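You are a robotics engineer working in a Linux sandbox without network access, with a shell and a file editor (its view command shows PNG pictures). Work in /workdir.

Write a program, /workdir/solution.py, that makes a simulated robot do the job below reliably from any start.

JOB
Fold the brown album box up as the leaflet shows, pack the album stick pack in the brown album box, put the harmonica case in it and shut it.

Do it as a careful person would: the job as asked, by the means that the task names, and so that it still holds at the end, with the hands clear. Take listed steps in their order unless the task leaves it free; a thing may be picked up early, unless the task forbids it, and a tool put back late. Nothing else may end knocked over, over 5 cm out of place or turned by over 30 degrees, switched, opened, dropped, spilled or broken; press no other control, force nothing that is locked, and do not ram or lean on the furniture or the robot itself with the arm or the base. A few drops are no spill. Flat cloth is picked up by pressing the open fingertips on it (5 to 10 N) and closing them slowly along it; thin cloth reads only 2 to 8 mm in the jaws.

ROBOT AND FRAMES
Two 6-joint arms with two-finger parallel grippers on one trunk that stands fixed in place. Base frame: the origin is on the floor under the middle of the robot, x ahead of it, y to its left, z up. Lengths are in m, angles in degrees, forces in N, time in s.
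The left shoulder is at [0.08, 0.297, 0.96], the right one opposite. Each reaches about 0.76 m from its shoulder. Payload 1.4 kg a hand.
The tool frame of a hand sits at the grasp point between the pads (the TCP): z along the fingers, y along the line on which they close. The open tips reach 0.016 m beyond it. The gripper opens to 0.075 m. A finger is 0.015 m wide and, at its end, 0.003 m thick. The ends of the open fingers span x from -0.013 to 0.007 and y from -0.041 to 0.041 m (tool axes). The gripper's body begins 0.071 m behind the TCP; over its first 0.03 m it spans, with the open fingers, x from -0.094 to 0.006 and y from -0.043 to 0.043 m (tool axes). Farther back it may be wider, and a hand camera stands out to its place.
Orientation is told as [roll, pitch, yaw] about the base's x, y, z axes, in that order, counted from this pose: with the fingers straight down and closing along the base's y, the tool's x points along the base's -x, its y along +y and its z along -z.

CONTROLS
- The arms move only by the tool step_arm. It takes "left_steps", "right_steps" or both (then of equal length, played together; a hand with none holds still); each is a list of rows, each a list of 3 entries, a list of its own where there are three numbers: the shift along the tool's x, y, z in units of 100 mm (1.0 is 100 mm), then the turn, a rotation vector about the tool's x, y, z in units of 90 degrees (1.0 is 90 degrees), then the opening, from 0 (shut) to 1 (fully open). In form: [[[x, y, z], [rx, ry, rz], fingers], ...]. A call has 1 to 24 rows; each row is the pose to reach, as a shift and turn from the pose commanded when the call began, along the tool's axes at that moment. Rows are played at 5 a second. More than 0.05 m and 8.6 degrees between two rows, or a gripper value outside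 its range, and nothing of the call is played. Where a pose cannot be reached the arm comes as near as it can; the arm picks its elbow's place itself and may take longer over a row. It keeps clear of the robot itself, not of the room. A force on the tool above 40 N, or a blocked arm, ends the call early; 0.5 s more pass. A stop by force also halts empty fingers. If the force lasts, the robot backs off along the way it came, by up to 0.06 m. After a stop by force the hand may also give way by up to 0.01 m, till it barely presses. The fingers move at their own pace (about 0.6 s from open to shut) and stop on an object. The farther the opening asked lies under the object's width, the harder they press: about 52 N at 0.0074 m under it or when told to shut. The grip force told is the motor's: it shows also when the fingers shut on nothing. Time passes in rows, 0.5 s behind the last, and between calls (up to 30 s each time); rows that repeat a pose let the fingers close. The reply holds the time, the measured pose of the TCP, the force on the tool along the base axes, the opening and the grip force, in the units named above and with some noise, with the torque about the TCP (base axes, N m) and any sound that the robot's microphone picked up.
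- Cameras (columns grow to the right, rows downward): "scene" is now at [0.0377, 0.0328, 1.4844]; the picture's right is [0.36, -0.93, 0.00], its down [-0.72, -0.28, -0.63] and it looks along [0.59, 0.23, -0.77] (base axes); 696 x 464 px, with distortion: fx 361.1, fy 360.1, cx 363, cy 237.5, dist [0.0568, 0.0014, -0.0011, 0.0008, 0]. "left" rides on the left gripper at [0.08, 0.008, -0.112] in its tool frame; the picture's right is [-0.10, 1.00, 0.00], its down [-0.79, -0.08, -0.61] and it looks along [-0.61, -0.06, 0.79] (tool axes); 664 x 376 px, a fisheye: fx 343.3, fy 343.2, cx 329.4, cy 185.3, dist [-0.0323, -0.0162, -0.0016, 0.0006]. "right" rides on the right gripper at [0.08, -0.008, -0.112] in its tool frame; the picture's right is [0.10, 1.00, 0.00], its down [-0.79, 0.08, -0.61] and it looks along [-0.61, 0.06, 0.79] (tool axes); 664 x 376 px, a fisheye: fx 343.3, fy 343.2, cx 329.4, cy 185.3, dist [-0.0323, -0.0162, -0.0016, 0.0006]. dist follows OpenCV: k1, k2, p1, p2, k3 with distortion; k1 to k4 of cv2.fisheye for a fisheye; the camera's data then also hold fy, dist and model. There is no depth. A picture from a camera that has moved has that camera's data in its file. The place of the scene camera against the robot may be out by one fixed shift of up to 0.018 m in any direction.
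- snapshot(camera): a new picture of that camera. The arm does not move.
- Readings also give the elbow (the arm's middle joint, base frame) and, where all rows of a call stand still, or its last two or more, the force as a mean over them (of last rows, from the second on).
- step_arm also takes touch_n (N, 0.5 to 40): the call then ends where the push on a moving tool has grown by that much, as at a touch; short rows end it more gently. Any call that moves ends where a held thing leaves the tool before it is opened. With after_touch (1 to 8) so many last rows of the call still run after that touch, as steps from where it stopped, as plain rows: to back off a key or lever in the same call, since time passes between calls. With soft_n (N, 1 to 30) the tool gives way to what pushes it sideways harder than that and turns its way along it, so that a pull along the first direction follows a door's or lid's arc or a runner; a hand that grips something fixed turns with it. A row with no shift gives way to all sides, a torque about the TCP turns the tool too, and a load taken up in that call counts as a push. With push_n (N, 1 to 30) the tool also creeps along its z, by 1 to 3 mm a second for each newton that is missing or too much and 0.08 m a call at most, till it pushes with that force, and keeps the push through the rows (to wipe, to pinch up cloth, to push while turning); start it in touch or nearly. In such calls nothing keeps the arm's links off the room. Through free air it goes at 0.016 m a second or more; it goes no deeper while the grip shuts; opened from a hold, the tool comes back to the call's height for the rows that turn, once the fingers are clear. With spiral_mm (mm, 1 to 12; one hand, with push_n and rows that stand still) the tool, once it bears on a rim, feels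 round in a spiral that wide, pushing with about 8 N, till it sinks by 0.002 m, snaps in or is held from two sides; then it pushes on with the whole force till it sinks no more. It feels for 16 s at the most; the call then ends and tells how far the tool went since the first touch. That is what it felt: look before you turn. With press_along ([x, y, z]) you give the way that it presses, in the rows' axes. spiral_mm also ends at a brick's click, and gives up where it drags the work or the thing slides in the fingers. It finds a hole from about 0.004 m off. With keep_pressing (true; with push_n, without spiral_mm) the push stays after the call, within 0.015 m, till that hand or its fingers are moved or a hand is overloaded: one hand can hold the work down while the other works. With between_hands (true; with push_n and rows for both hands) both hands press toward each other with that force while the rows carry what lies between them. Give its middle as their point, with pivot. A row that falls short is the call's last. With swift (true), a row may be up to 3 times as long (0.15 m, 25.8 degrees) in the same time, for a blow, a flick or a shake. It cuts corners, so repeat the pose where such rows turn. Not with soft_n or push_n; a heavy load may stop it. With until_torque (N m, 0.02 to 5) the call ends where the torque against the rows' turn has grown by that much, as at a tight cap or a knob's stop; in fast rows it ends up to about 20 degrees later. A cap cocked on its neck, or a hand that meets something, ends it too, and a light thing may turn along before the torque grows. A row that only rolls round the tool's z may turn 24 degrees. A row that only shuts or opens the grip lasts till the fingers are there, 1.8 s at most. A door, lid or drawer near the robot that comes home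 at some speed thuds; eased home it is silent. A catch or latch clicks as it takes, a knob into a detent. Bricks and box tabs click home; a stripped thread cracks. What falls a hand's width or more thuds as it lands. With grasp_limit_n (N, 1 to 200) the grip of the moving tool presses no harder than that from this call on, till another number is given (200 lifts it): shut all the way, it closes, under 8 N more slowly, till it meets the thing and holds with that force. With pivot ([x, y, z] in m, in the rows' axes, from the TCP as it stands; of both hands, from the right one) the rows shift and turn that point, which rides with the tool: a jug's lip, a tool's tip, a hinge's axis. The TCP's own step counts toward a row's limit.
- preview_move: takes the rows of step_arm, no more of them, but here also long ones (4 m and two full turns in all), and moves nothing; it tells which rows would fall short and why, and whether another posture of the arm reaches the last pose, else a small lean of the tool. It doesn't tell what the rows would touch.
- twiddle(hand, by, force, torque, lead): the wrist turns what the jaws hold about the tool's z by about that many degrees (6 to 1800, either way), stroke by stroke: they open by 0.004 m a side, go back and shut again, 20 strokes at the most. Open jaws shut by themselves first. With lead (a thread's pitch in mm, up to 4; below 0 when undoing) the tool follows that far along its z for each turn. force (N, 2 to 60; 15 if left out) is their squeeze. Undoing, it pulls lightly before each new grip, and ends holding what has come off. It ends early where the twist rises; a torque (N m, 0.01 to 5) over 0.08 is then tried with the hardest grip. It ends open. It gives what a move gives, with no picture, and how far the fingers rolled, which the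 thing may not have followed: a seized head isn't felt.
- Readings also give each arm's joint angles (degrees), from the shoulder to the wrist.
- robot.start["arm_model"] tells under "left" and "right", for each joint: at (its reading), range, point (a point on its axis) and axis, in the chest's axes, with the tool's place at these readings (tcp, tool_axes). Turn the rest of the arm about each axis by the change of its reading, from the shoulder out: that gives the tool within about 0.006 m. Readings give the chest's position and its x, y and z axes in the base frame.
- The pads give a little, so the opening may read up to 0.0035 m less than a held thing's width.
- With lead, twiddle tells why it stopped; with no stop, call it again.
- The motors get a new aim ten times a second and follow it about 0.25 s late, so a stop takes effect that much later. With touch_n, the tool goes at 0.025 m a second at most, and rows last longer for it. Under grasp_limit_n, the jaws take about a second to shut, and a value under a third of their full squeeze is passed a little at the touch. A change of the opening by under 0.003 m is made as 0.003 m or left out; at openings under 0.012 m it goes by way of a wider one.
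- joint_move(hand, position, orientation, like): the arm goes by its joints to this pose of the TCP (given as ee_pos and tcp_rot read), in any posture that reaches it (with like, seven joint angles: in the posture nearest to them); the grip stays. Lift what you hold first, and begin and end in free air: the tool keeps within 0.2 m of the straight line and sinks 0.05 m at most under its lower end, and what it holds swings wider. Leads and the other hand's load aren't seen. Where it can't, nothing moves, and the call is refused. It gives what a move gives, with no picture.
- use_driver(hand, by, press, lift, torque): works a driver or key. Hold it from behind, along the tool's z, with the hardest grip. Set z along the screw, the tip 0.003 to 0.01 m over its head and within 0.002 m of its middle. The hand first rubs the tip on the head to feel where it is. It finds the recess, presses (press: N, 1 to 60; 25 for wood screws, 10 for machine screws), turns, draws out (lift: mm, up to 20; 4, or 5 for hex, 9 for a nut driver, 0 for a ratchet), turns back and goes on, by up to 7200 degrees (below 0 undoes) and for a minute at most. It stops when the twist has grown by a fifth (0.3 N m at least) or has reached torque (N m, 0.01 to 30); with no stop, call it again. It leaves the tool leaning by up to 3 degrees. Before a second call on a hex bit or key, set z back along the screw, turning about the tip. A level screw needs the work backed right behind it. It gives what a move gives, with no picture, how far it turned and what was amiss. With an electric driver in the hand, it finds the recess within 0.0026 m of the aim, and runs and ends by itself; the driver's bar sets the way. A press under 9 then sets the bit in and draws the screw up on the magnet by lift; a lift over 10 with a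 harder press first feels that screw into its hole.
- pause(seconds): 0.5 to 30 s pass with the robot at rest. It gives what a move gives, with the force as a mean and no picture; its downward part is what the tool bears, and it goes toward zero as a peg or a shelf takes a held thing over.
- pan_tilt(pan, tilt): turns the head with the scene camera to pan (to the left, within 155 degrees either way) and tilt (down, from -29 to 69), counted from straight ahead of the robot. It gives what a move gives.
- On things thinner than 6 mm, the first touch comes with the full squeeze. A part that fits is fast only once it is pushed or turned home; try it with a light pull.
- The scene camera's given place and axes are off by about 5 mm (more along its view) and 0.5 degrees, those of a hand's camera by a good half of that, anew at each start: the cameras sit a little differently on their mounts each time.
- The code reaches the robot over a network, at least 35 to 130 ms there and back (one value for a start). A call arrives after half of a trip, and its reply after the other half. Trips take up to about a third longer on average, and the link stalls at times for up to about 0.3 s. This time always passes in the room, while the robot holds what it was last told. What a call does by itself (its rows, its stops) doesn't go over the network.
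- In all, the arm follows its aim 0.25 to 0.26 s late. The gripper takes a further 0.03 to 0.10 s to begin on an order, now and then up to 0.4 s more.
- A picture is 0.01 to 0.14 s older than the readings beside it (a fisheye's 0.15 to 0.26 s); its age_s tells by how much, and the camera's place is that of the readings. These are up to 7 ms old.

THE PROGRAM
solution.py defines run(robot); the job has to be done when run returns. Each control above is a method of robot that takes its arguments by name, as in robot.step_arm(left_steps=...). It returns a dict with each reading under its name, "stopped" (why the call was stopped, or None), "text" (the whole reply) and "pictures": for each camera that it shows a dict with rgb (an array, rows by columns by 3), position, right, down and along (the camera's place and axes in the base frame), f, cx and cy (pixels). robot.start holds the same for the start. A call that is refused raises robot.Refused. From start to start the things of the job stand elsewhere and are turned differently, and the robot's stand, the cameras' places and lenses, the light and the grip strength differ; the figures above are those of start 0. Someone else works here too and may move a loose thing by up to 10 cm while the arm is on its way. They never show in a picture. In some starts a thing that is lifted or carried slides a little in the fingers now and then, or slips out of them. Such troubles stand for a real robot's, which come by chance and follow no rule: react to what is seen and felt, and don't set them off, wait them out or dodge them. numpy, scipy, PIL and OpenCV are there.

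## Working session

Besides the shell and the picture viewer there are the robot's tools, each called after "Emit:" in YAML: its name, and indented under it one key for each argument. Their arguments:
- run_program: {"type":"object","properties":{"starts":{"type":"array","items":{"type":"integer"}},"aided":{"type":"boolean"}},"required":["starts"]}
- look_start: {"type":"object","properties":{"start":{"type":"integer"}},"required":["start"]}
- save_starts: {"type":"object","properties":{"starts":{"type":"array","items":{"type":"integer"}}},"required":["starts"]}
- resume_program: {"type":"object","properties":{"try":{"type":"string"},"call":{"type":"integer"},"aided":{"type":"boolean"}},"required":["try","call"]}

Start 0 reads:
time: 0.0
left_ee_pos: [0.3038, 0.2521, 0.9522]
left_tcp_rot: [-0.7, -0.5, -0.1]
left_contact_force: [0.2, 0.2, 0.0]
left_wrist_torque: [0.01, -0.02, 0.06]
left_gripper_width: 0.075
left_grip_force: 0.1
left_joint angles: [9.2, 4.1, 0.0, 106.6, 68.7, 89.4, 9.0]
left_elbow: [0.0979, 0.294, 1.2232]
right_ee_pos: [0.2964, -0.4025, 0.9501]
right_tcp_rot: [-0.8, 1.2, -0.1]
right_contact_force: [-0.3, 0.4, 0.6]
right_wrist_torque: [-0.03, -0.02, 0.01]
right_gripper_width: 0.075
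right_grip_force: 0.0
right_joint angles: [-19.4, 6.9, 0.0, 104.3, 69.6, 91.2, -19.3]
right_elbow: [0.1091, -0.3171, 1.2221]
chest position: [0.0001, 0.0001, 0.96]
chest axes: [[1.0, 0.0, 0.0], [0.0, 1.0, 0.0], [0.0, 0.0, 1.0]]
head pan, tilt: [21.4, 50.8]
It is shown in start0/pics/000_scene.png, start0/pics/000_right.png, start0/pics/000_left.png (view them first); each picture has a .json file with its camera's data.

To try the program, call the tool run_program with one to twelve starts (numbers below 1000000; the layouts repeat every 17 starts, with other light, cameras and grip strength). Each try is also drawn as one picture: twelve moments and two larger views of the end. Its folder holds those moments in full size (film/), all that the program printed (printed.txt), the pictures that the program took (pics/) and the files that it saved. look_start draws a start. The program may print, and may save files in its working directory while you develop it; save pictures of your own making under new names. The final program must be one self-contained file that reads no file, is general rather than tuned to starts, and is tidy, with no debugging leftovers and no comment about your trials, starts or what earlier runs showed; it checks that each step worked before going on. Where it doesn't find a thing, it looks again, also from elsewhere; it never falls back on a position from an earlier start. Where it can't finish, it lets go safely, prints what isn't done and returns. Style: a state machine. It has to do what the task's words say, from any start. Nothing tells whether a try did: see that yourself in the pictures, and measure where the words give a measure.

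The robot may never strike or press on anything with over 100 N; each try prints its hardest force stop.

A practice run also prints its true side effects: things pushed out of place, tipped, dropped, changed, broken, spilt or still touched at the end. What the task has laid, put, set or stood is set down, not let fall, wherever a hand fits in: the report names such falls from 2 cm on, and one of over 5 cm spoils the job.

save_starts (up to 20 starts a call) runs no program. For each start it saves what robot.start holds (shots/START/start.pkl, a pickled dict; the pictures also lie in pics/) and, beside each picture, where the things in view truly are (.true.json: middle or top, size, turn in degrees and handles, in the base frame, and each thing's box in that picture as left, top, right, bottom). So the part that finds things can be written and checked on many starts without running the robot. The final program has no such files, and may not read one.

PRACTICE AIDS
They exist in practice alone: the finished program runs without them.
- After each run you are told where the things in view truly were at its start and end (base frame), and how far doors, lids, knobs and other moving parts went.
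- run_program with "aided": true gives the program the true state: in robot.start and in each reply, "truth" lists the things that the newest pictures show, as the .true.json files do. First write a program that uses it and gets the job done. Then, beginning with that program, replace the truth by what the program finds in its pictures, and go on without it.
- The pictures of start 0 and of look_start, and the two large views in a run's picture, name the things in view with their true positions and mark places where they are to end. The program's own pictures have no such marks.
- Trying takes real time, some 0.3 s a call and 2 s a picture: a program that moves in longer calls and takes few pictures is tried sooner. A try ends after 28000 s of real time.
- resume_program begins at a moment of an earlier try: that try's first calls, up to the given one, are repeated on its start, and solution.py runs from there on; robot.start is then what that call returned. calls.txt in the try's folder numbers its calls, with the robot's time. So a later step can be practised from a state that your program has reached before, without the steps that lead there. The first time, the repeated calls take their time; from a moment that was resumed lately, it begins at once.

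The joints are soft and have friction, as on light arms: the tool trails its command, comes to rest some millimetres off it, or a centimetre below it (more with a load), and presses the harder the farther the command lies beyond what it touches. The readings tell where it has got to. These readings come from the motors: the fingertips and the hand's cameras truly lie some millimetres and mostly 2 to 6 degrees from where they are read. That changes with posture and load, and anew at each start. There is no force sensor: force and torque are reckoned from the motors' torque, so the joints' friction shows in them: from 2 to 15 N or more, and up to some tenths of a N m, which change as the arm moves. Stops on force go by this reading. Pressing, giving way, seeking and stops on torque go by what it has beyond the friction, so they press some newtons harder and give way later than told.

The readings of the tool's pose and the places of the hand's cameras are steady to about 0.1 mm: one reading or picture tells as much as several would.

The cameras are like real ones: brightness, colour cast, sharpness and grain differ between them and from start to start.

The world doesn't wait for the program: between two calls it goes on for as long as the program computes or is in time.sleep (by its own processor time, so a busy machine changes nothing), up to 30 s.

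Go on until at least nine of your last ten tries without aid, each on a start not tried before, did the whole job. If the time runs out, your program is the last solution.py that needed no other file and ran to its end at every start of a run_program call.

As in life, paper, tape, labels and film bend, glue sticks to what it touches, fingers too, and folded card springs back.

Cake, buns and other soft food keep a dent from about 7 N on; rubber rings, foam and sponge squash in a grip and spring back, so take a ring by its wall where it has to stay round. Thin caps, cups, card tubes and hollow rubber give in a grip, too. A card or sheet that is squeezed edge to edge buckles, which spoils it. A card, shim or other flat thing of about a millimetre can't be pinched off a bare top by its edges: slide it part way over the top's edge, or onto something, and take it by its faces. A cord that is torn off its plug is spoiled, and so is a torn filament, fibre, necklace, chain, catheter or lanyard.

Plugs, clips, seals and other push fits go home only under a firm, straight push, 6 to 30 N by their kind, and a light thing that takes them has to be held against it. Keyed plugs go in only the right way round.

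```bash
cd /workdir; ls -laR . | head -50; cat start0/pics/*.json; nproc; free -g; python3 -V; pip list 2>/dev/null
```

```text
.:
total 16
drwxr-xr-x  4 agent agent 4096 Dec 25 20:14 .
drwxr-xr-x 22 root  root  4096 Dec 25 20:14 ..
drwxr-xr-x  2 agent agent 4096 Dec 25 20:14 pics
drwxr-xr-x  3 agent agent 4096 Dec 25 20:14 start0

./pics:
total 8
drwxr-xr-x 2 agent agent 4096 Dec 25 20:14 .
drwxr-xr-x 4 agent agent 4096 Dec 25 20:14 ..

./start0:
total 12
drwxr-xr-x 3 agent agent 4096 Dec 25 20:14 .
drwxr-xr-x 4 agent agent 4096 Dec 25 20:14 ..
drwxr-xr-x 2 agent agent 4096 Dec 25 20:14 pics

./start0/pics:
total 1240
drwxr-xr-x 2 agent agent   4096 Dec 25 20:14 .
drwxr-xr-x 3 agent agent   4096 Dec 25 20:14 ..
-rw-r--r-- 1 agent agent    274 Jan  1  1970 000_left.json
-rw-r--r-- 1 agent agent 406202 Jan  1  1970 000_left.png
-rw-r--r-- 1 agent agent    278 Jan  1  1970 000_right.json
-rw-r--r-- 1 agent agent 378985 Jan  1  1970 000_right.png
-rw-r--r-- 1 agent agent    276 Jan  1  1970 000_scene.json
-rw-r--r-- 1 agent agent 456745 Jan  1  1970 000_scene.png
{"position": [0.2228, 0.2612, 1.0638], "right": [0.102, 0.9947, -0.0106], "down": [0.7811, -0.0735, 0.62], "along": [0.616, -0.0715, -0.7845], "f": 343.3, "cx": 329.4, "cy": 185.3, "fy": 343.2, "dist": [-0.0323, -0.0162, -0.0016, 0.0006], "model": "fisheye", "age_s": 0.212}{"position": [0.2181, -0.4084, 1.0632], "right": [-0.0928, 0.9956, -0.0121], "down": [0.8001, 0.0818, 0.5943], "along": [0.5927, 0.0455, -0.8041], "f": 343.3, "cx": 329.4, "cy": 185.3, "fy": 343.2, "dist": [-0.0323, -0.0162, -0.0016, 0.0006], "model": "fisheye", "age_s": 0.232}{"position": [0.0377, 0.0328, 1.4844], "right": [0.3646, -0.9311, 0.0], "down": [-0.7211, -0.2824, -0.6327], "along": [0.5891, 0.2307, -0.7744], "f": 361.1, "cx": 363.0, "cy":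 237.5, "fy": 360.1, "dist": [0.0568, 0.0014, -0.0011, 0.0008, 0], "model": "radial", "age_s": 0.026}2
               total        used        free      shared  buff/cache   available
Mem:               3           0           3           0           0           3
Swap:              0           0           0
Python 3.13.15
```

View /workdir/start0/pics/000_scene.png

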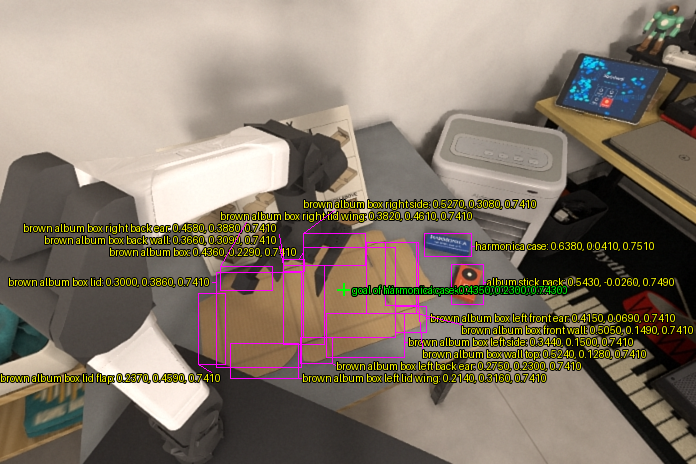

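View /workdir/start0/pics/000_left.png

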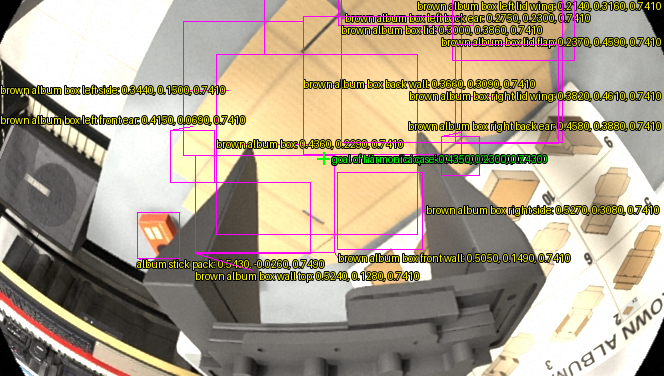

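View /workdir/start0/pics/000_right.png

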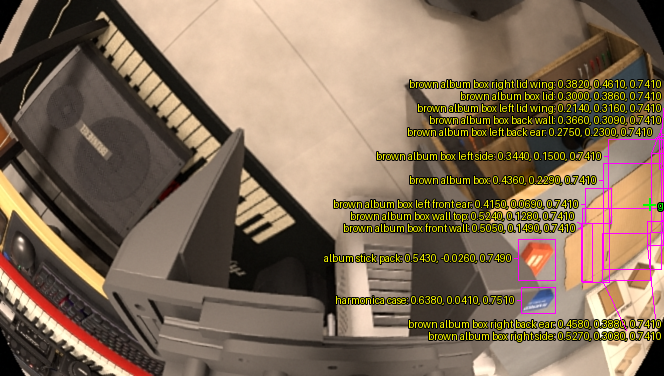

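Emit:
save_starts:
  starts: [0,1,2,3,4,5,6,7,8,9,10,11,12,13,14,15,16]

```text
shots/0: start.pkl, pics/000_scene.true.json, pics/000_right.true.json, pics/000_left.true.json
shots/1: start.pkl, pics/000_scene.true.json, pics/000_right.true.json, pics/000_left.true.json
shots/2: start.pkl, pics/000_scene.true.json, pics/000_right.true.json, pics/000_left.true.json
shots/3: start.pkl, pics/000_scene.true.json, pics/000_right.true.json, pics/000_left.true.json
shots/4: start.pkl, pics/000_scene.true.json, pics/000_right.true.json, pics/000_left.true.json
shots/5: start.pkl, pics/000_scene.true.json, pics/000_right.true.json, pics/000_left.true.json
shots/6: start.pkl, pics/000_scene.true.json, pics/000_right.true.json, pics/000_left.true.json
shots/7: start.pkl, pics/000_scene.true.json, pics/000_right.true.json, pics/000_left.true.json
shots/8: start.pkl, pics/000_scene.true.json, pics/000_right.true.json, pics/000_left.true.json
shots/9: start.pkl, pics/000_scene.true.json, pics/000_right.true.json, pics/000_left.true.json
shots/10: start.pkl, pics/000_scene.true.json, pics/000_right.true.json, pics/000_left.true.json
shots/11: start.pkl, pics/000_scene.true.json, pics/000_right.true.json, pics/000_left.true.json
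shots/12: start.pkl, pics/000_scene.true.json, pics/000_right.true.json, pics/000_left.true.json
shots/13: start.pkl, pics/000_scene.true.json, pics/000_right.true.json, pics/000_left.true.json
shots/14: start.pkl, pics/000_scene.true.json, pics/000_right.true.json, pics/000_left.true.json
shots/15: start.pkl, pics/000_scene.true.json, pics/000_right.true.json, pics/000_left.true.json
shots/16: start.pkl, pics/000_scene.true.json, pics/000_right.true.json, pics/000_left.true.json
```

```bash
cd /workdir; ls -R shots | head -30; cat shots/0/pics/000_scene.true.json; python3 -c "
import numpy, scipy, cv2, PIL; print(numpy.__version__, scipy.__version__, cv2.__version__, PIL.__version__)"; python3 -c "import matplotlib" ; python3 -c "import mujoco"
```

```text
shots:
0
1
10
11
12
13
14
15
16
2
3
4
5
6
7
8
9

shots/0:
pics
start.pkl

shots/0/pics:
000_left.json
000_left.png
000_left.true.json
000_right.json
000_right.png
000_right.true.json
{"time_s": 0.0, "things": [{"name": "brown album box", "centre": [0.436, 0.229, 0.741], "size": [0.193, 0.163, 0.003], "yaw": 41.0, "tilt": 0, "foot_top_z": [0.74, 0.743], "box": [303, 247, 395, 337]}, {"name": "album stick pack", "centre": [0.543, -0.026, 0.749], "size": [0.085, 0.05, 0.018], "yaw": 178.0, "tilt": 0, "foot_top_z": [0.74, 0.758], "box": [451, 264, 483, 304]}, {"name": "brown album box inside", "top": [0.435, 0.23, 0.743], "size": [0.166, 0.126], "yaw": 41.0}, {"name": "harmonica case", "centre": [0.638, 0.041, 0.751], "size": [0.108, 0.036, 0.023], "yaw": -84.0, "tilt": 0, "foot_top_z": [0.74, 0.763], "box": [424, 233, 471, 256]}, {"name": "brown album box left back ear", "centre": [0.275, 0.23, 0.741], "handles": [[0.269, 0.252, 0.741]], "moves": "turns", "axis": [0.76, 0.65, 0.0], "pivot": [0.293, 0.208, 0.741], "now":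 0.0, "shut_open": [90.0, 0.0], "box": [300, 337, 332, 363]}, {"name": "brown album box back wall", "centre": [0.366, 0.309, 0.741], "moves": "turns", "axis": [0.76, 0.65, 0.0], "pivot": [0.382, 0.291, 0.741], "now": -0.0, "shut_open": [90.0, 0.0], "box": [283, 265, 324, 344]}, {"name": "brown album box left lid wing", "centre": [0.214, 0.316, 0.741], "handles": [[0.196, 0.315, 0.741]], "moves": "turns", "axis": [-0.65, 0.76, 0.0], "pivot": [0.231, 0.326, 0.741], "now": 0.0, "shut_open": [90.0, 0.0], "box": [230, 343, 298, 378]}, {"name": "brown album box left side", "centre": [0.344, 0.15, 0.741], "moves": "turns", "axis": [-0.65, 0.76, 0.0], "pivot": [0.363, 0.166, 0.741], "now": 0.0, "shut_open": [90.0, 0.0], "box": [326, 313, 404, 357]}, {"name": "brown album box lid", "centre": [0.3, 0.386, 0.741], "moves": "turns", "axis": [0.76, 0.65, 0.0], "pivot": [0.35, 0.328, 0.741], "now": 0.0, "shut_open": [90.0, 0.0], "box": [216, 272, 301, 367]}, {"name": "brown album box right back ear", "centre": [0.458, 0.388, 0.741], "handles": [[0.441, 0.401, 0.741]], "moves": "turns", "axis": [0.76, 0.65, 0.0], "pivot": [0.477, 0.368, 0.741], "now": 0.0, "shut_open": [90.0, 0.0], "box": [283, 259, 304, 271]}, {"name": "brown album box lid flap", "centre": [0.237, 0.459, 0.741], "handles": [[0.229, 0.468, 0.741]], "moves": "turns", "axis": [0.76, 0.65, 0.0], "pivot": [0.25, 0.443, 0.741], "now": 0.0, "shut_open": [90.0, 0.0], "box": [198, 293, 225, 364]}, {"name": "brown album box left front ear", "centre": [0.415, 0.069, 0.741], "handles": [[0.437, 0.058, 0.741]], "moves": "turns", "axis": [-0.76, -0.65, 0.0], "pivot": [0.395, 0.09, 0.741], "now": -0.0, "shut_open": [90.0, 0.0], "box": [395, 306, 426, 332]}, {"name": "brown album box right lid wing", "centre": [0.382, 0.461, 0.741],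 "handles": [[0.385, 0.479, 0.741]], "moves": "turns", "axis": [0.65, -0.76, 0.0], "pivot": [0.37, 0.446, 0.741], "now": 0.0, "shut_open": [90.0, 0.0], "box": [220, 266, 272, 290]}, {"name": "brown album box front wall", "centre": [0.505, 0.149, 0.741], "moves": "turns", "axis": [-0.76, -0.65, 0.0], "pivot": [0.489, 0.167, 0.741], "now": -0.0, "shut_open": [90.0, 0.0], "box": [366, 242, 416, 313]}, {"name": "brown album box right side", "centre": [0.527, 0.308, 0.741], "moves": "turns", "axis": [0.65, -0.76, 0.0], "pivot": [0.509, 0.292, 0.741], "now": 0.0, "shut_open": [90.0, 0.0], "box": [303, 233, 365, 265]}, {"name": "brown album box wall top", "centre": [0.524, 0.128, 0.741], "moves": "turns", "axis": [-0.76, -0.65, 0.0], "pivot": [0.521, 0.13, 0.741], "now": -0.0, "shut_open": [90.0, 0.0], "box": [385, 242, 418, 305]}]}2.3.5 1.16.1 4.12.0 12.3.0Traceback (most recent call last):
  File "<string>", line 1, in <module>
    import matplotlib
ModuleNotFoundError: No module named 'matplotlib'
```

```bash
cd /workdir; python3 -c "import mujoco" ; cat > /tmp/a.py <<'E'
import json,glob,pickle,numpy as np
for s in range(17):
    d=pickle.load(open(f'shots/{s}/start.pkl','rb'))
    T={}
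    for c in ['scene','left','right']:
        for t in json.load(open(f'shots/{s}/pics/000_{c}.true.json'))['things']: T[t['name']]=t
    print(s,[ (k,v.get('centre',v.get('top')),v.get('size'),v.get('yaw')) for k,v in T.items() if 'moves' not in v], len(T))
    print('    ',d['left_ee_pos'],d['right_ee_pos'],d.get('head pan, tilt'))
d=pickle.load(open(f'shots/0/start.pkl','rb'))
for k,v in d.items():
    if k!='pictures': print(k,v)
print({k:(v if k!='rgb' else v.shape) for k,v in d['pictures']['scene'].items()})
E
python3 /tmp/a.py
```

```text
0 [('brown album box', [0.436, 0.229, 0.741], [0.193, 0.163, 0.003], 41.0), ('album stick pack', [0.543, -0.026, 0.749], [0.085, 0.05, 0.018], 178.0), ('brown album box inside', [0.435, 0.23, 0.743], [0.166, 0.126], 41.0), ('harmonica case', [0.638, 0.041, 0.751], [0.108, 0.036, 0.023], -84.0)] 16
     [0.3038, 0.2521, 0.9522] [0.2964, -0.4025, 0.9501] [21.4, 50.8]
1 [('brown album box', [0.481, 0.075, 0.741], [0.193, 0.163, 0.003], 52.0), ('album stick pack', [0.709, -0.166, 0.749], [0.085, 0.05, 0.018], -33.0), ('brown album box inside', [0.48, 0.076, 0.743], [0.166, 0.126], 52.0), ('harmonica case', [0.709, -0.038, 0.751], [0.108, 0.036, 0.023], 41.0)] 16
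     [0.3113, 0.115, 0.9828] [0.353, -0.1759, 0.9532] [-3.3, 56.9]
2 [('brown album box', [0.349, 0.063, 0.741], [0.193, 0.163, 0.003], 42.0), ('album stick pack', [0.506, -0.15, 0.749], [0.085, 0.05, 0.018], 166.0), ('brown album box inside', [0.348, 0.064, 0.743], [0.166, 0.126], 42.0), ('harmonica case', [0.6, -0.013, 0.751], [0.108, 0.036, 0.023], 167.0)] 16
     [0.3189, 0.0957, 0.9539] [0.3542, -0.1749, 0.9532] [1.1, 61.6]
3 [('brown album box', [0.417, 0.083, 0.741], [0.193, 0.163, 0.003], 57.0), ('album stick pack', [0.533, -0.17, 0.749], [0.085, 0.05, 0.018], -127.0), ('brown album box inside', [0.415, 0.084, 0.743], [0.166, 0.126], 57.0), ('harmonica case', [0.644, -0.05, 0.751], [0.108, 0.036, 0.023], -38.0), ('album box leaflet', [0.565, 0.318, 0.873], [0.42, 0.193, 0.265], -45.0)] 16
     [0.3453, 0.1953, 0.9749] [0.2653, -0.4617, 0.9518] [20.7, 55.4]
4 [('brown album box', [0.345, 0.139, 0.741], [0.193, 0.163, 0.003], 53.0), ('album stick pack', [0.515, -0.06, 0.749], [0.085, 0.05, 0.018], 87.0), ('brown album box inside', [0.344, 0.14, 0.743], [0.166, 0.126], 53.0), ('harmonica case', [0.607, -0.002, 0.751], [0.108, 0.036, 0.023], -37.0), ('album box leaflet', [0.495, 0.389, 0.873], [0.42, 0.193, 0.265], -45.0)] 16
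     [0.3282, 0.2266, 0.9908] [0.2854, -0.4277, 0.9511] [-2.3, 63.1]
5 [('brown album box', [0.358, 0.062, 0.741], [0.193, 0.163, 0.003], 52.0), ('album stick pack', [0.585, -0.154, 0.749], [0.085, 0.05, 0.018], 17.0), ('brown album box inside', [0.357, 0.063, 0.743], [0.166, 0.126], 52.0), ('harmonica case', [0.633, -0.07, 0.751], [0.108, 0.036, 0.023], -50.0)] 16
     [0.3073, 0.1231, 0.9528] [0.3472, -0.1876, 0.9532] [-2.8, 61.4]
6 [('brown album box', [0.461, 0.149, 0.741], [0.193, 0.163, 0.003], -7.0), ('album stick pack', [0.399, -0.164, 0.749], [0.085, 0.05, 0.018], -86.0), ('brown album box inside', [0.461, 0.151, 0.743], [0.166, 0.126], -7.0), ('harmonica case', [0.554, -0.102, 0.751], [0.108, 0.036, 0.023], -162.0)] 10
     [0.2484, 0.4778, 1.0115] [0.2751, -0.447, 1.0054] [-6.5, 64.5]
7 [('brown album box', [0.431, 0.163, 0.741], [0.193, 0.163, 0.003], 17.0), ('album stick pack', [0.396, -0.156, 0.749], [0.085, 0.05, 0.018], 145.0), ('brown album box inside', [0.43, 0.165, 0.743], [0.166, 0.126], 17.0), ('harmonica case', [0.489, -0.124, 0.751], [0.108, 0.036, 0.023], 87.0)] 16
     [0.3278, 0.2242, 0.9526] [0.278, -0.4436, 0.9503] [-6.9, 65.4]
8 [('brown album box', [0.33, 0.163, 0.741], [0.193, 0.163, 0.003], 22.0), ('album stick pack', [0.495, -0.068, 0.749], [0.085, 0.05, 0.018], -80.0), ('brown album box inside', [0.329, 0.164, 0.743], [0.166, 0.126], 22.0), ('harmonica case', [0.593, 0.068, 0.751], [0.108, 0.036, 0.023], -25.0), ('album box leaflet', [0.53, 0.424, 0.873], [0.42, 0.193, 0.265], -45.0)] 16
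     [0.3092, 0.2467, 1.0132] [0.2931, -0.4111, 0.9771] [9.8, 62.8]
9 [('brown album box', [0.468, 0.118, 0.741], [0.193, 0.163, 0.003], 30.0), ('album stick pack', [0.681, -0.094, 0.749], [0.085, 0.05, 0.018], 44.0), ('brown album box inside', [0.468, 0.12, 0.743], [0.166, 0.126], 30.0), ('harmonica case', [0.688, 0.019, 0.751], [0.108, 0.036, 0.023], -131.0)] 16
     [0.342, 0.199, 0.9536] [0.3514, -0.4948, 0.9537] [22.1, 53.5]
10 [('brown album box', [0.396, 0.147, 0.741], [0.193, 0.163, 0.003], 2.0), ('album stick pack', [0.41, -0.117, 0.749], [0.085, 0.05, 0.018], -62.0), ('brown album box inside', [0.396, 0.149, 0.743], [0.166, 0.126], 2.0), ('harmonica case', [0.539, -0.065, 0.751], [0.108, 0.036, 0.023], 98.0)] 16
     [0.3469, 0.1902, 0.9534] [0.2819, -0.4363, 1.009] [5.1, 60.9]
11 [('brown album box', [0.4, 0.169, 0.741], [0.193, 0.163, 0.003], 61.0), ('album stick pack', [0.555, -0.097, 0.749], [0.085, 0.05, 0.018], -173.0), ('brown album box inside', [0.398, 0.17, 0.743], [0.166, 0.126], 61.0), ('harmonica case', [0.646, 0.053, 0.751], [0.108, 0.036, 0.023], -166.0)] 16
     [0.3148, 0.2442, 0.9522] [0.2896, -0.4233, 0.9506] [18.3, 56.0]
12 [('brown album box', [0.347, 0.128, 0.741], [0.193, 0.163, 0.003], 41.0), ('album stick pack', [0.537, -0.05, 0.749], [0.085, 0.05, 0.018], 77.0), ('brown album box inside', [0.346, 0.129, 0.743], [0.166, 0.126], 41.0), ('harmonica case', [0.631, 0.054, 0.751], [0.108, 0.036, 0.023], -36.0)] 16
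     [0.3487, 0.1853, 0.9533] [0.2615, -0.0753, 0.9824] [18.8, 62.0]
13 [('brown album box', [0.414, 0.234, 0.741], [0.193, 0.163, 0.003], 37.0), ('album stick pack', [0.547, 0.004, 0.749], [0.085, 0.05, 0.018], 61.0), ('brown album box inside', [0.413, 0.235, 0.743], [0.166, 0.126], 37.0), ('harmonica case', [0.652, 0.072, 0.751], [0.108, 0.036, 0.023], -22.0)] 16
     [0.3219, 0.2763, 0.9536] [0.2987, -0.3936, 0.9512] [7.3, 57.4]
14 [('brown album box', [0.432, 0.086, 0.741], [0.193, 0.163, 0.003], 43.0), ('album stick pack', [0.564, -0.139, 0.749], [0.085, 0.05, 0.018], -105.0), ('brown album box inside', [0.43, 0.088, 0.743], [0.166, 0.126], 43.0), ('harmonica case', [0.692, -0.058, 0.751], [0.108, 0.036, 0.023], 138.0)] 16
     [0.303, 0.1452, 0.9998] [0.2949, -0.1566, 1.0181] [0.1, 57.4]
15 [('brown album box', [0.42, 0.071, 0.741], [0.193, 0.163, 0.003], 44.0), ('album stick pack', [0.562, -0.223, 0.749], [0.085, 0.05, 0.018], 72.0), ('brown album box inside', [0.419, 0.072, 0.743], [0.166, 0.126], 44.0), ('harmonica case', [0.596, -0.094, 0.751], [0.108, 0.036, 0.023], 129.0)] 16
     [0.264, 0.0819, 1.012] [0.2555, -0.4717, 0.9939] [1.7, 60.1]
16 [('brown album box', [0.441, 0.158, 0.741], [0.193, 0.163, 0.003], 19.0), ('album stick pack', [0.451, -0.157, 0.749], [0.085, 0.05, 0.018], 108.0), ('brown album box inside', [0.44, 0.16, 0.743], [0.166, 0.126], 19.0), ('harmonica case', [0.55, -0.161, 0.751], [0.108, 0.036, 0.023], -55.0)] 12
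     [0.2518, 0.4797, 0.9894] [0.2732, -0.4493, 0.9518] [-8.1, 67.0]
stopped None
text time: 0.0
left_ee_pos: [0.3038, 0.2521, 0.9522]
left_tcp_rot: [-0.7, -0.5, -0.1]
left_contact_force: [0.2, 0.2, 0.0]
left_wrist_torque: [0.01, -0.02, 0.06]
left_gripper_width: 0.075
left_grip_force: 0.1
left_joint angles: [9.2, 4.1, 0.0, 106.6, 68.7, 89.4, 9.0]
left_elbow: [0.0979, 0.294, 1.2232]
right_ee_pos: [0.2964, -0.4025, 0.9501]
right_tcp_rot: [-0.8, 1.2, -0.1]
right_contact_force: [-0.3, 0.4, 0.6]
right_wrist_torque: [-0.03, -0.02, 0.01]
right_gripper_width: 0.075
right_grip_force: 0.0
right_joint angles: [-19.4, 6.9, 0.0, 104.3, 69.6, 91.2, -19.3]
right_elbow: [0.1091, -0.3171, 1.2221]
chest position: [0.0001, 0.0001, 0.96]
chest axes: [[1.0, 0.0, 0.0], [0.0, 1.0, 0.0], [0.0, 0.0, 1.0]]
head pan, tilt: [21.4, 50.8]
time 0.0
left_ee_pos [0.3038, 0.2521, 0.9522]
left_tcp_rot [-0.7, -0.5, -0.1]
left_contact_force [0.2, 0.2, 0.0]
left_wrist_torque [0.01, -0.02, 0.06]
left_gripper_width 0.075
left_grip_force 0.1
left_joint angles [9.2, 4.1, 0.0, 106.6, 68.7, 89.4, 9.0]
left_elbow [0.0979, 0.294, 1.2232]
right_ee_pos [0.2964, -0.4025, 0.9501]
right_tcp_rot [-0.8, 1.2, -0.1]
right_contact_force [-0.3, 0.4, 0.6]
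right_wrist_torque [-0.03, -0.02, 0.01]
right_gripper_width 0.075
right_grip_force 0.0
right_joint angles [-19.4, 6.9, 0.0, 104.3, 69.6, 91.2, -19.3]
right_elbow [0.1091, -0.3171, 1.2221]
chest position [0.0001, 0.0001, 0.96]
chest axes [[1.0, 0.0, 0.0], [0.0, 1.0, 0.0], [0.0, 0.0, 1.0]]
head pan, tilt [21.4, 50.8]
arm_model {'left': {'at': [9.15, 4.06, 0.0, 106.6, 68.7, 89.41, 9.02], 'range': [[-148.0, 173.0], [-88.0, 118.0], [0.0, 0.0], [2.0, 175.0], [-88.0, 88.0], [2.0, 178.0], [-118.0, 118.0]], 'point': [[0.06, 0.3, -0.0409], [0.0797, 0.2968, 0.0], [0.0797, 0.2968, 0.0], [0.0982, 0.2938, 0.2633], [0.3454, 0.254, 0.233], [0.3852, 0.2476, 0.1595], [0.3466, 0.2535, 0.1237]], 'axis': [[0.0, 0.0, -1.0], [0.1591, 0.9873, 0.0], [0.0, 0.0, 0.0], [0.1591, 0.9873, 0.0], [0.1591, 0.9873, 0.0], [0.9872, -0.1591, 0.0111], [-0.0093, 0.0119, 0.9999]], 'slides': [False, False, False, False, False, False, False], 'tcp': [0.3038, 0.252, -0.0077], 'tool_axes': [[-1.0, 0.0023, -0.0093], [0.0024, 0.9999, -0.0118], [0.0093, -0.0119, -0.9999]]}, 'right': {'at': [-19.44, 6.91, 0.0, 104.28, 69.65, 91.19, -19.29], 'range': [[-148.0, 173.0], [-88.0, 118.0], [0.0, 0.0], [2.0, 175.0], [-88.0, 88.0], [2.0, 178.0], [-118.0, 118.0]], 'point': [[0.06, -0.3, -0.0409], [0.0789, -0.3066, 0.0], [0.0789, -0.3066, 0.0], [0.1088, -0.3172, 0.2621], [0.3447, -0.4004, 0.2295], [0.3809, -0.4132, 0.1549], [0.3429, -0.4006, 0.1202]], 'axis': [[0.0, 0.0, 1.0], [0.3328, 0.943, 0.0], [0.0, 0.0, 0.0], [0.3328, 0.943, 0.0], [0.3328, 0.943, 0.0], [-0.9429, 0.3327, 0.0146], [-0.0207, -0.0146, -0.9997]], 'slides': [False, False, False, False, False, False, False], 'tcp': [0.2962, -0.4024, -0.0099], 'tool_axes': [[-0.9998, 0.0026, 0.0206], [0.0023, 0.9999, -0.0147], [-0.0207, -0.0146, -0.9997]]}}
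{'position': array([0.0377, 0.0328, 1.4844]), 'right': array([ 0.3646, -0.9311,  0.    ]), 'down': array([-0.7211, -0.2824, -0.6327]), 'along': array([ 0.5891,  0.2307, -0.7744]), 'f': 361.1, 'cx': 363.0, 'cy': 237.5, 'fy': 360.1, 'dist': array([ 0.0568,  0.0014, -0.0011,  0.0008,  0.    ]), 'model': 'radial', 'age_s': 0.026, 'rgb': (464, 696, 3)}
```

```bash
cd /workdir; cat > /tmp/b.py <<'E'
import pickle,numpy as np,cv2
ims=[]
for s in range(17):
    d=pickle.load(open(f'shots/{s}/start.pkl','rb'))
    im=d['pictures']['scene']['rgb'][:,:,::-1].copy()
    im=cv2.resize(im,(696,464))
    cv2.putText(im,str(s),(10,30),0,1,(0,0,255),2)
    ims.append(im)
ims.append(ims[0]*0)
for k in range(3):
    g=ims[k*6:k*6+6]
    cv2.imwrite(f'/tmp/m{k}.png',np.vstack([np.hstack(g[0:2]),np.hstack(g[2:4]),np.hstack(g[4:6])]))
E
python3 /tmp/b.py
```

```text
(no output)
```

View /tmp/m0.png

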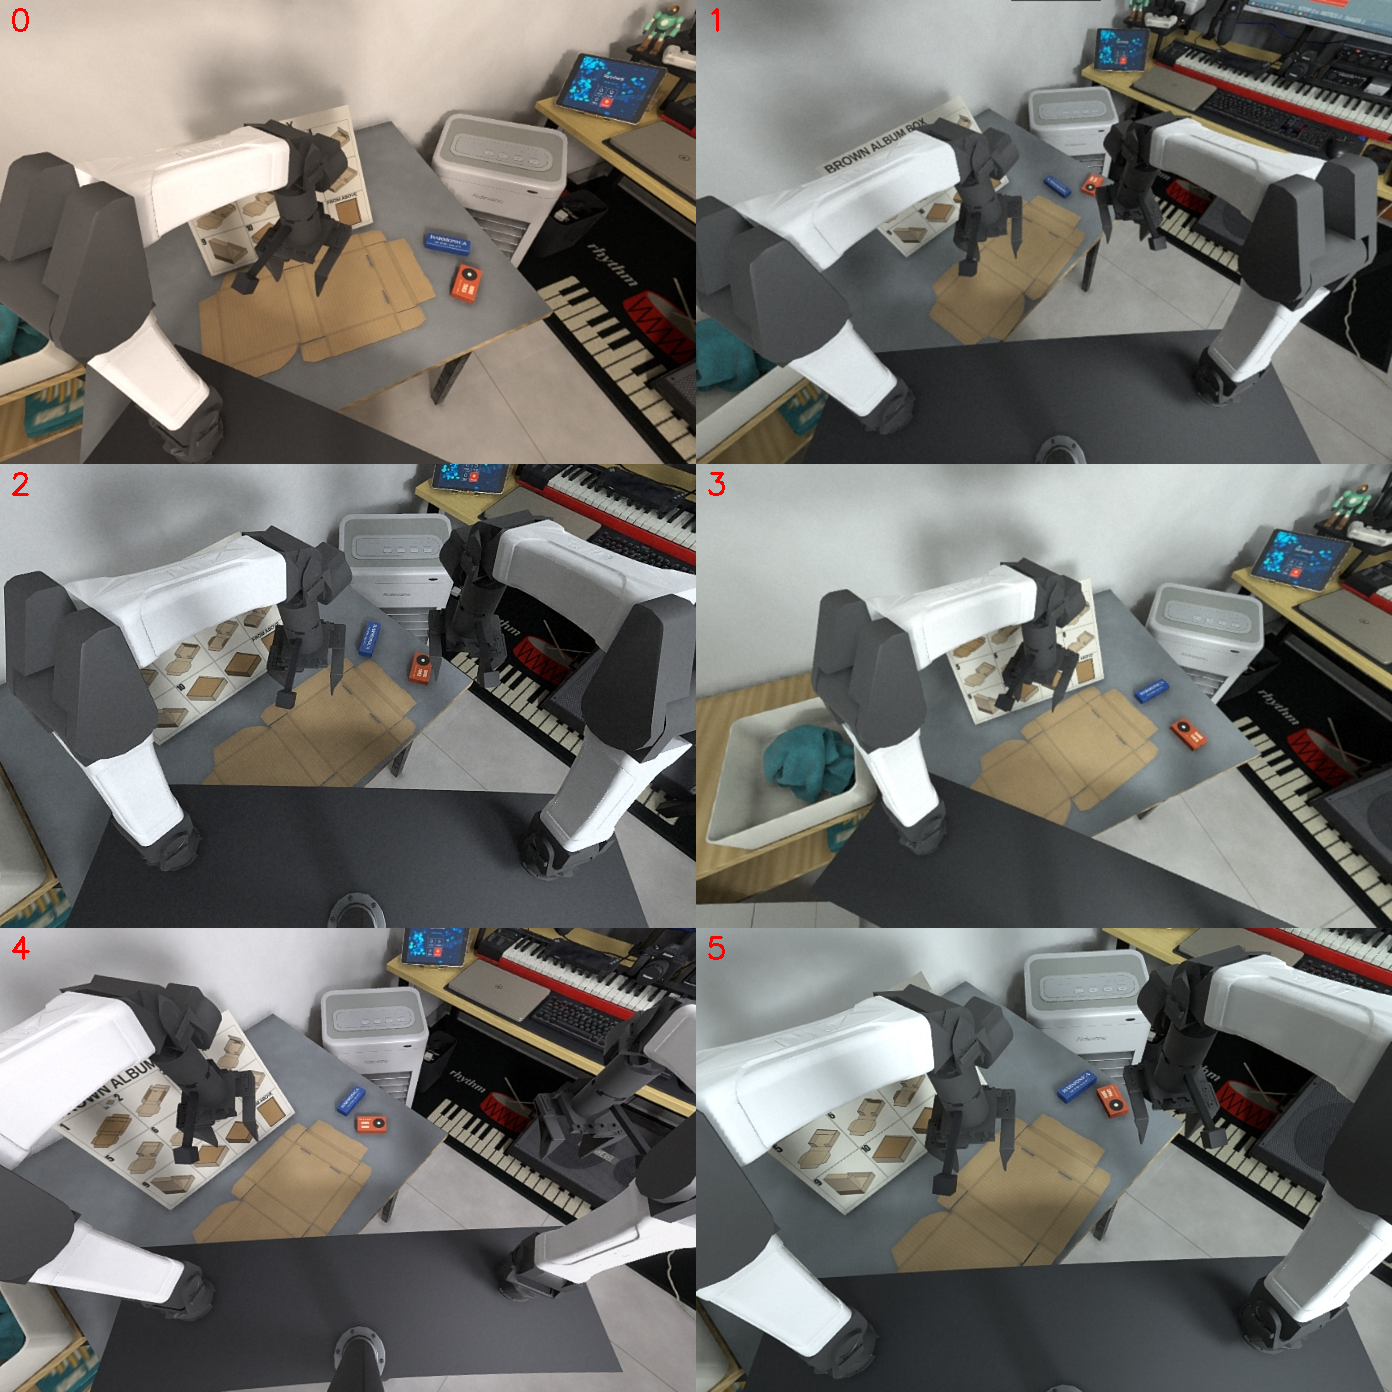

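View /tmp/m1.png

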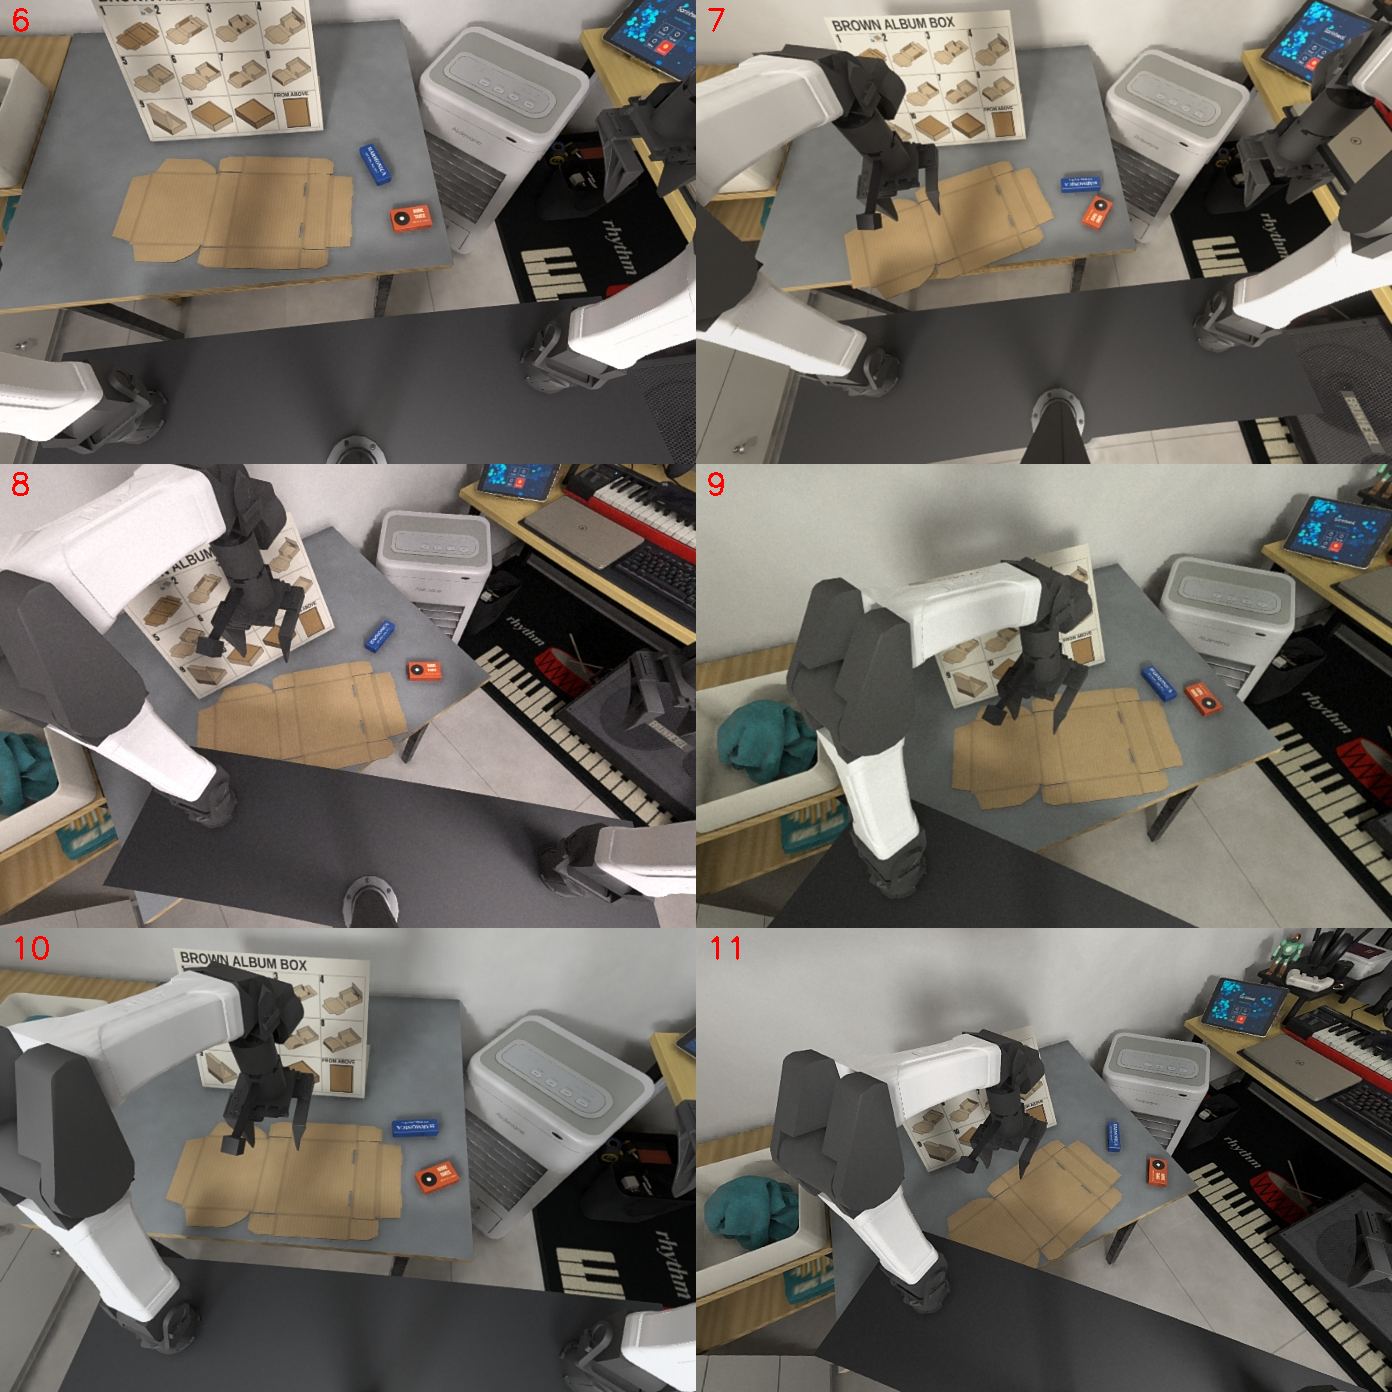

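View /tmp/m2.png

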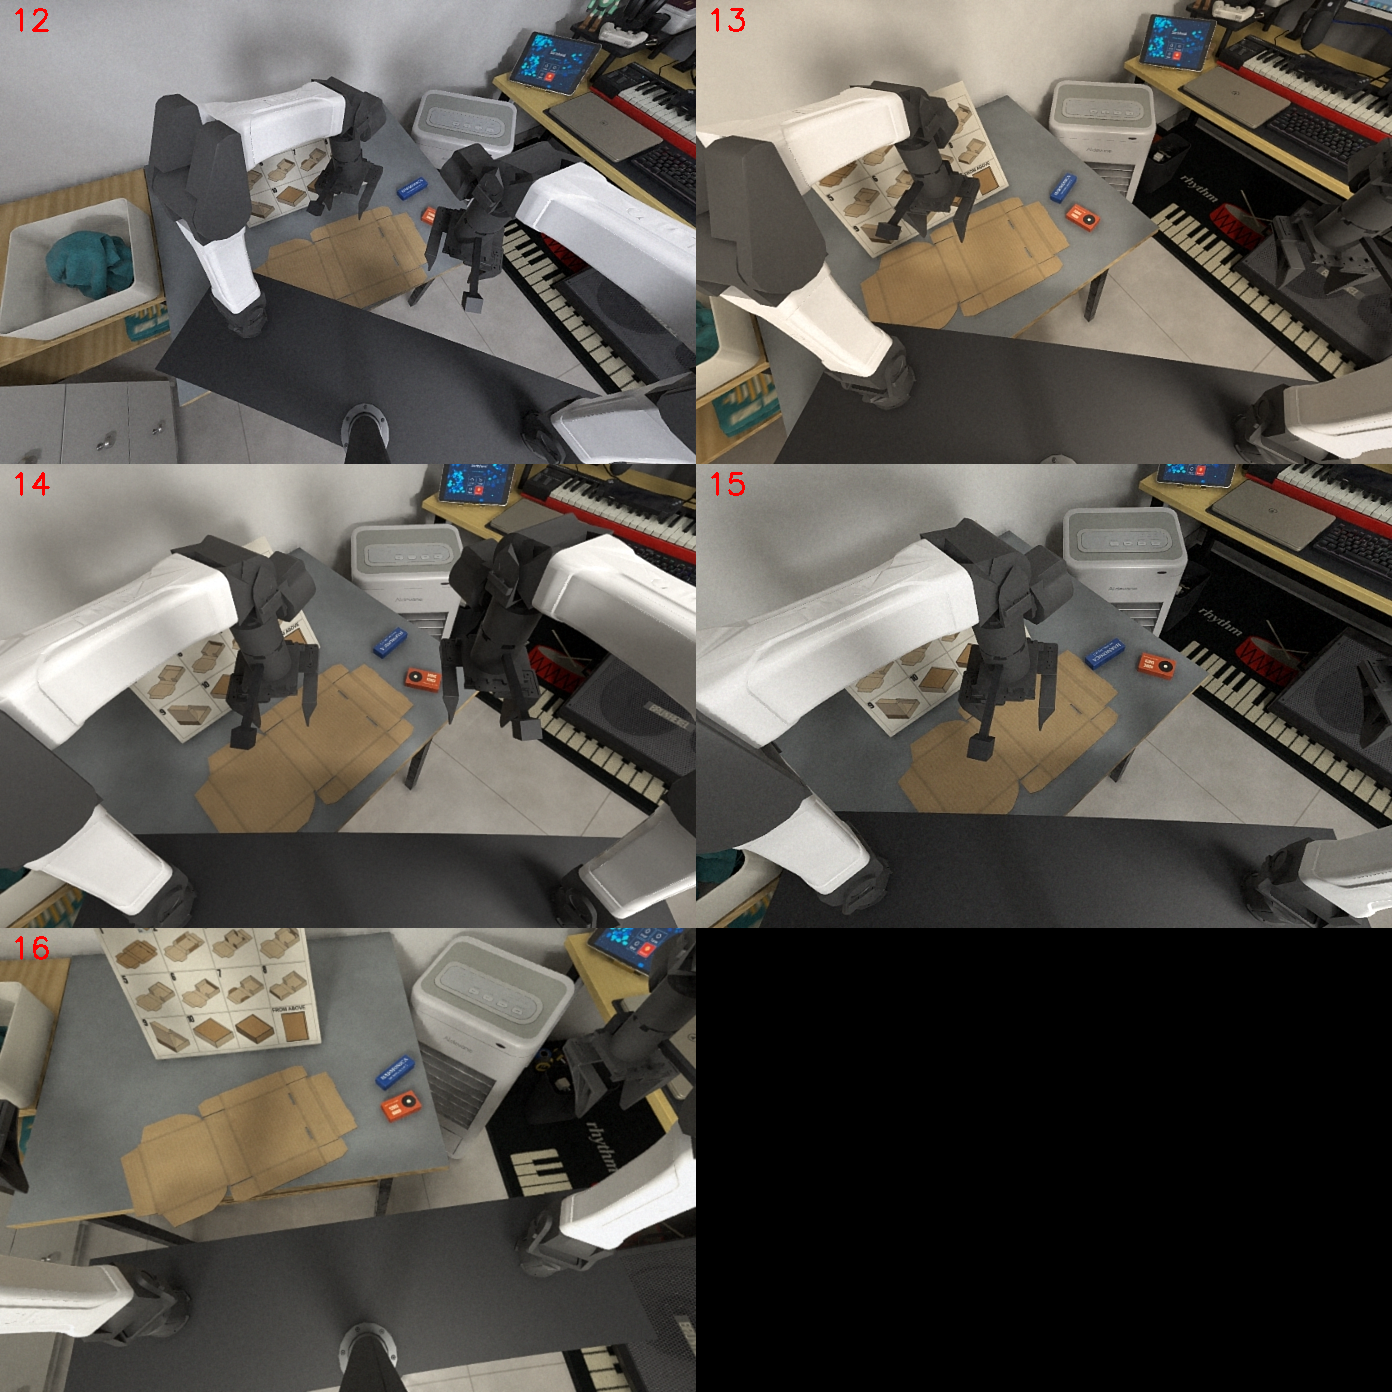

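Emit:
look_start:
  start: 6

```text
time: 0.0
left_ee_pos: [0.2484, 0.4778, 1.0115]
left_tcp_rot: [0.4, 0.5, 0.1]
left_contact_force: [-0.2, -0.7, 0.2]
left_wrist_torque: [-0.01, 0.0, 0.03]
left_gripper_width: 0.0749
left_grip_force: 0.0
left_joint angles: [-37.1, 4.9, 0.0, 92.4, 82.9, 90.6, -37.0]
left_elbow: [0.094, 0.326, 1.223]
right_ee_pos: [0.2751, -0.447, 1.0054]
right_tcp_rot: [-1.1, 0.2, -0.1]
right_contact_force: [0.7, -0.4, 0.2]
right_wrist_torque: [0.0, -0.03, -0.01]
right_gripper_width: 0.0749
right_grip_force: 0.1
right_joint angles: [-28.9, 5.5, 0.0, 93.1, 81.0, 91.0, -28.9]
right_elbow: [0.1002, -0.322, 1.223]
chest position: [-0.0002, 0.0001, 0.9599]
chest axes: [[1.0, -0.0004, 0.0], [0.0004, 1.0, 0.0], [0.0, 0.0, 1.0]]
head pan, tilt: [-6.5, 64.5]
pictures: runs/002_start6/pics/000_scene.png, runs/002_start6/pics/000_right.png, runs/002_start6/pics/000_left.png
```

```bash
mkdir -p /workdir/dev && cd /workdir/dev && cat > base0.py <<'E'
import numpy as np, cv2, json
from scipy.spatial.transform import Rotation as Rot
R0=np.diag([-1.,1,-1])
def rpy2R(r): return Rot.from_euler('xyz',r,degrees=True).as_matrix()@R0
def R2rpy(R): return Rot.from_matrix(R@R0.T).as_euler('xyz',degrees=True)
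def unit(v): v=np.array(v,float); return v/np.linalg.norm(v)
def camR(c): return np.array([c['right'],c['down'],c['along']],float)
def Kmat(c): return np.array([[c['f'],0,c['cx']],[0,c['fy'],c['cy']],[0,0,1.]])
def project(c,P):
    P=np.asarray(P,float); sh=P.shape[:-1]
    Q=(P.reshape(-1,3)-np.array(c['position']))@camR(c).T
    d=np.array(c['dist'],float)
    if c['model']=='fisheye':
        r=np.hypot(Q[:,0],Q[:,1])+1e-12; th=np.arctan2(r,Q[:,2]); t2=th*th
        s=th*(1+t2*(d[0]+t2*(d[1]+t2*(d[2]+t2*d[3]))))/r
        x,y=Q[:,0]*s,Q[:,1]*s
    else:
        x0,y0=Q[:,0]/Q[:,2],Q[:,1]/Q[:,2]; r2=x0*x0+y0*y0
        k=1+r2*(d[0]+r2*(d[1]+r2*d[4]))
        x=x0*k+2*d[2]*x0*y0+d[3]*(r2+2*x0*x0); y=y0*k+d[2]*(r2+2*y0*y0)+2*d[3]*x0*y0
    return np.stack([c['f']*x+c['cx'],c['fy']*y+c['cy']],-1).reshape(sh+(2,))
def rays(c,uv):
    uv=np.array(uv,float).reshape(-1,1,2); d=np.array(c['dist'],float)
    if c['model']=='fisheye': n=cv2.fisheye.undistortPoints(uv,Kmat(c),d)
    else: n=cv2.undistortPoints(uv,Kmat(c),d)
    n=np.c_[n.reshape(-1,2),np.ones(len(uv))]
    return n@camR(c)
def onplane(c,uv,z):
    r=rays(c,uv); p=np.array(c['position']); return p+r*((z-p[2])/r[:,2:3])
E
cat > /tmp/a.py <<'E'
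import sys; sys.path.insert(0,'/workdir/dev')
from base0 import *
import pickle
d=pickle.load(open('/workdir/shots/6/start.pkl','rb')); c=d['pictures']['scene']
print(onplane(c,[(150,142),(325,130),(0,305),(452,263),(410,18),(75,35)],0.74))
for s in [3,4,8]:
    for cc in ['scene','left','right']:
        for t in json.load(open(f'/workdir/shots/{s}/pics/000_{cc}.true.json'))['things']:
            if 'leaflet' in t['name']: print(t)
E
python3 /tmp/a.py
```

```text
[[ 0.69123419  0.45092187  0.74      ]
 [ 0.68686046  0.01559646  0.74      ]
 [ 0.30244649  0.67437389  0.74      ]
 [ 0.28626905 -0.23057498  0.74      ]
 [ 1.09281797 -0.27398152  0.74      ]
 [ 1.10019722  0.69909809  0.74      ]]
{'name': 'album box leaflet', 'centre': [0.565, 0.318, 0.873], 'size': [0.42, 0.193, 0.265], 'yaw': -45.0, 'tilt': 0, 'foot_top_z': [0.74, 1.005], 'box': [249, 113, 408, 261]}
{'name': 'album box leaflet', 'centre': [0.565, 0.318, 0.873], 'size': [0.42, 0.193, 0.265], 'yaw': -45.0, 'tilt': 0, 'foot_top_z': [0.74, 1.005], 'box': [283, 24, 663, 408]}
{'name': 'album box leaflet', 'centre': [0.565, 0.318, 0.873], 'size': [0.42, 0.193, 0.265], 'yaw': -45.0, 'tilt': 0, 'foot_top_z': [0.74, 1.005], 'box': [535, 194, 691, 435]}
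{'name': 'album box leaflet', 'centre': [0.495, 0.389, 0.873], 'size': [0.42, 0.193, 0.265], 'yaw': -45.0, 'tilt': 0, 'foot_top_z': [0.74, 1.005], 'box': [47, 74, 295, 284]}
{'name': 'album box leaflet', 'centre': [0.495, 0.389, 0.873], 'size': [0.42, 0.193, 0.265], 'yaw': -45.0, 'tilt': 0, 'foot_top_z': [0.74, 1.005], 'box': [308, -32, 680, 378]}
{'name': 'album box leaflet', 'centre': [0.495, 0.389, 0.873], 'size': [0.42, 0.193, 0.265], 'yaw': -45.0, 'tilt': 0, 'foot_top_z': [0.74, 1.005], 'box': [564, 153, 691, 402]}
{'name': 'album box leaflet', 'centre': [0.53, 0.424, 0.873], 'size': [0.42, 0.193, 0.265], 'yaw': -45.0, 'tilt': 0, 'foot_top_z': [0.74, 1.005], 'box': [119, 42, 334, 235]}
{'name': 'album box leaflet', 'centre': [0.53, 0.424, 0.873], 'size': [0.42, 0.193, 0.265], 'yaw': -45.0, 'tilt': 0, 'foot_top_z': [0.74, 1.005], 'box': [317, 29, 668, 394]}
{'name': 'album box leaflet', 'centre': [0.53, 0.424, 0.873], 'size': [0.42, 0.193, 0.265], 'yaw': -45.0, 'tilt': 0, 'foot_top_z': [0.74, 1.005], 'box': [559, 177, 692, 400]}
```

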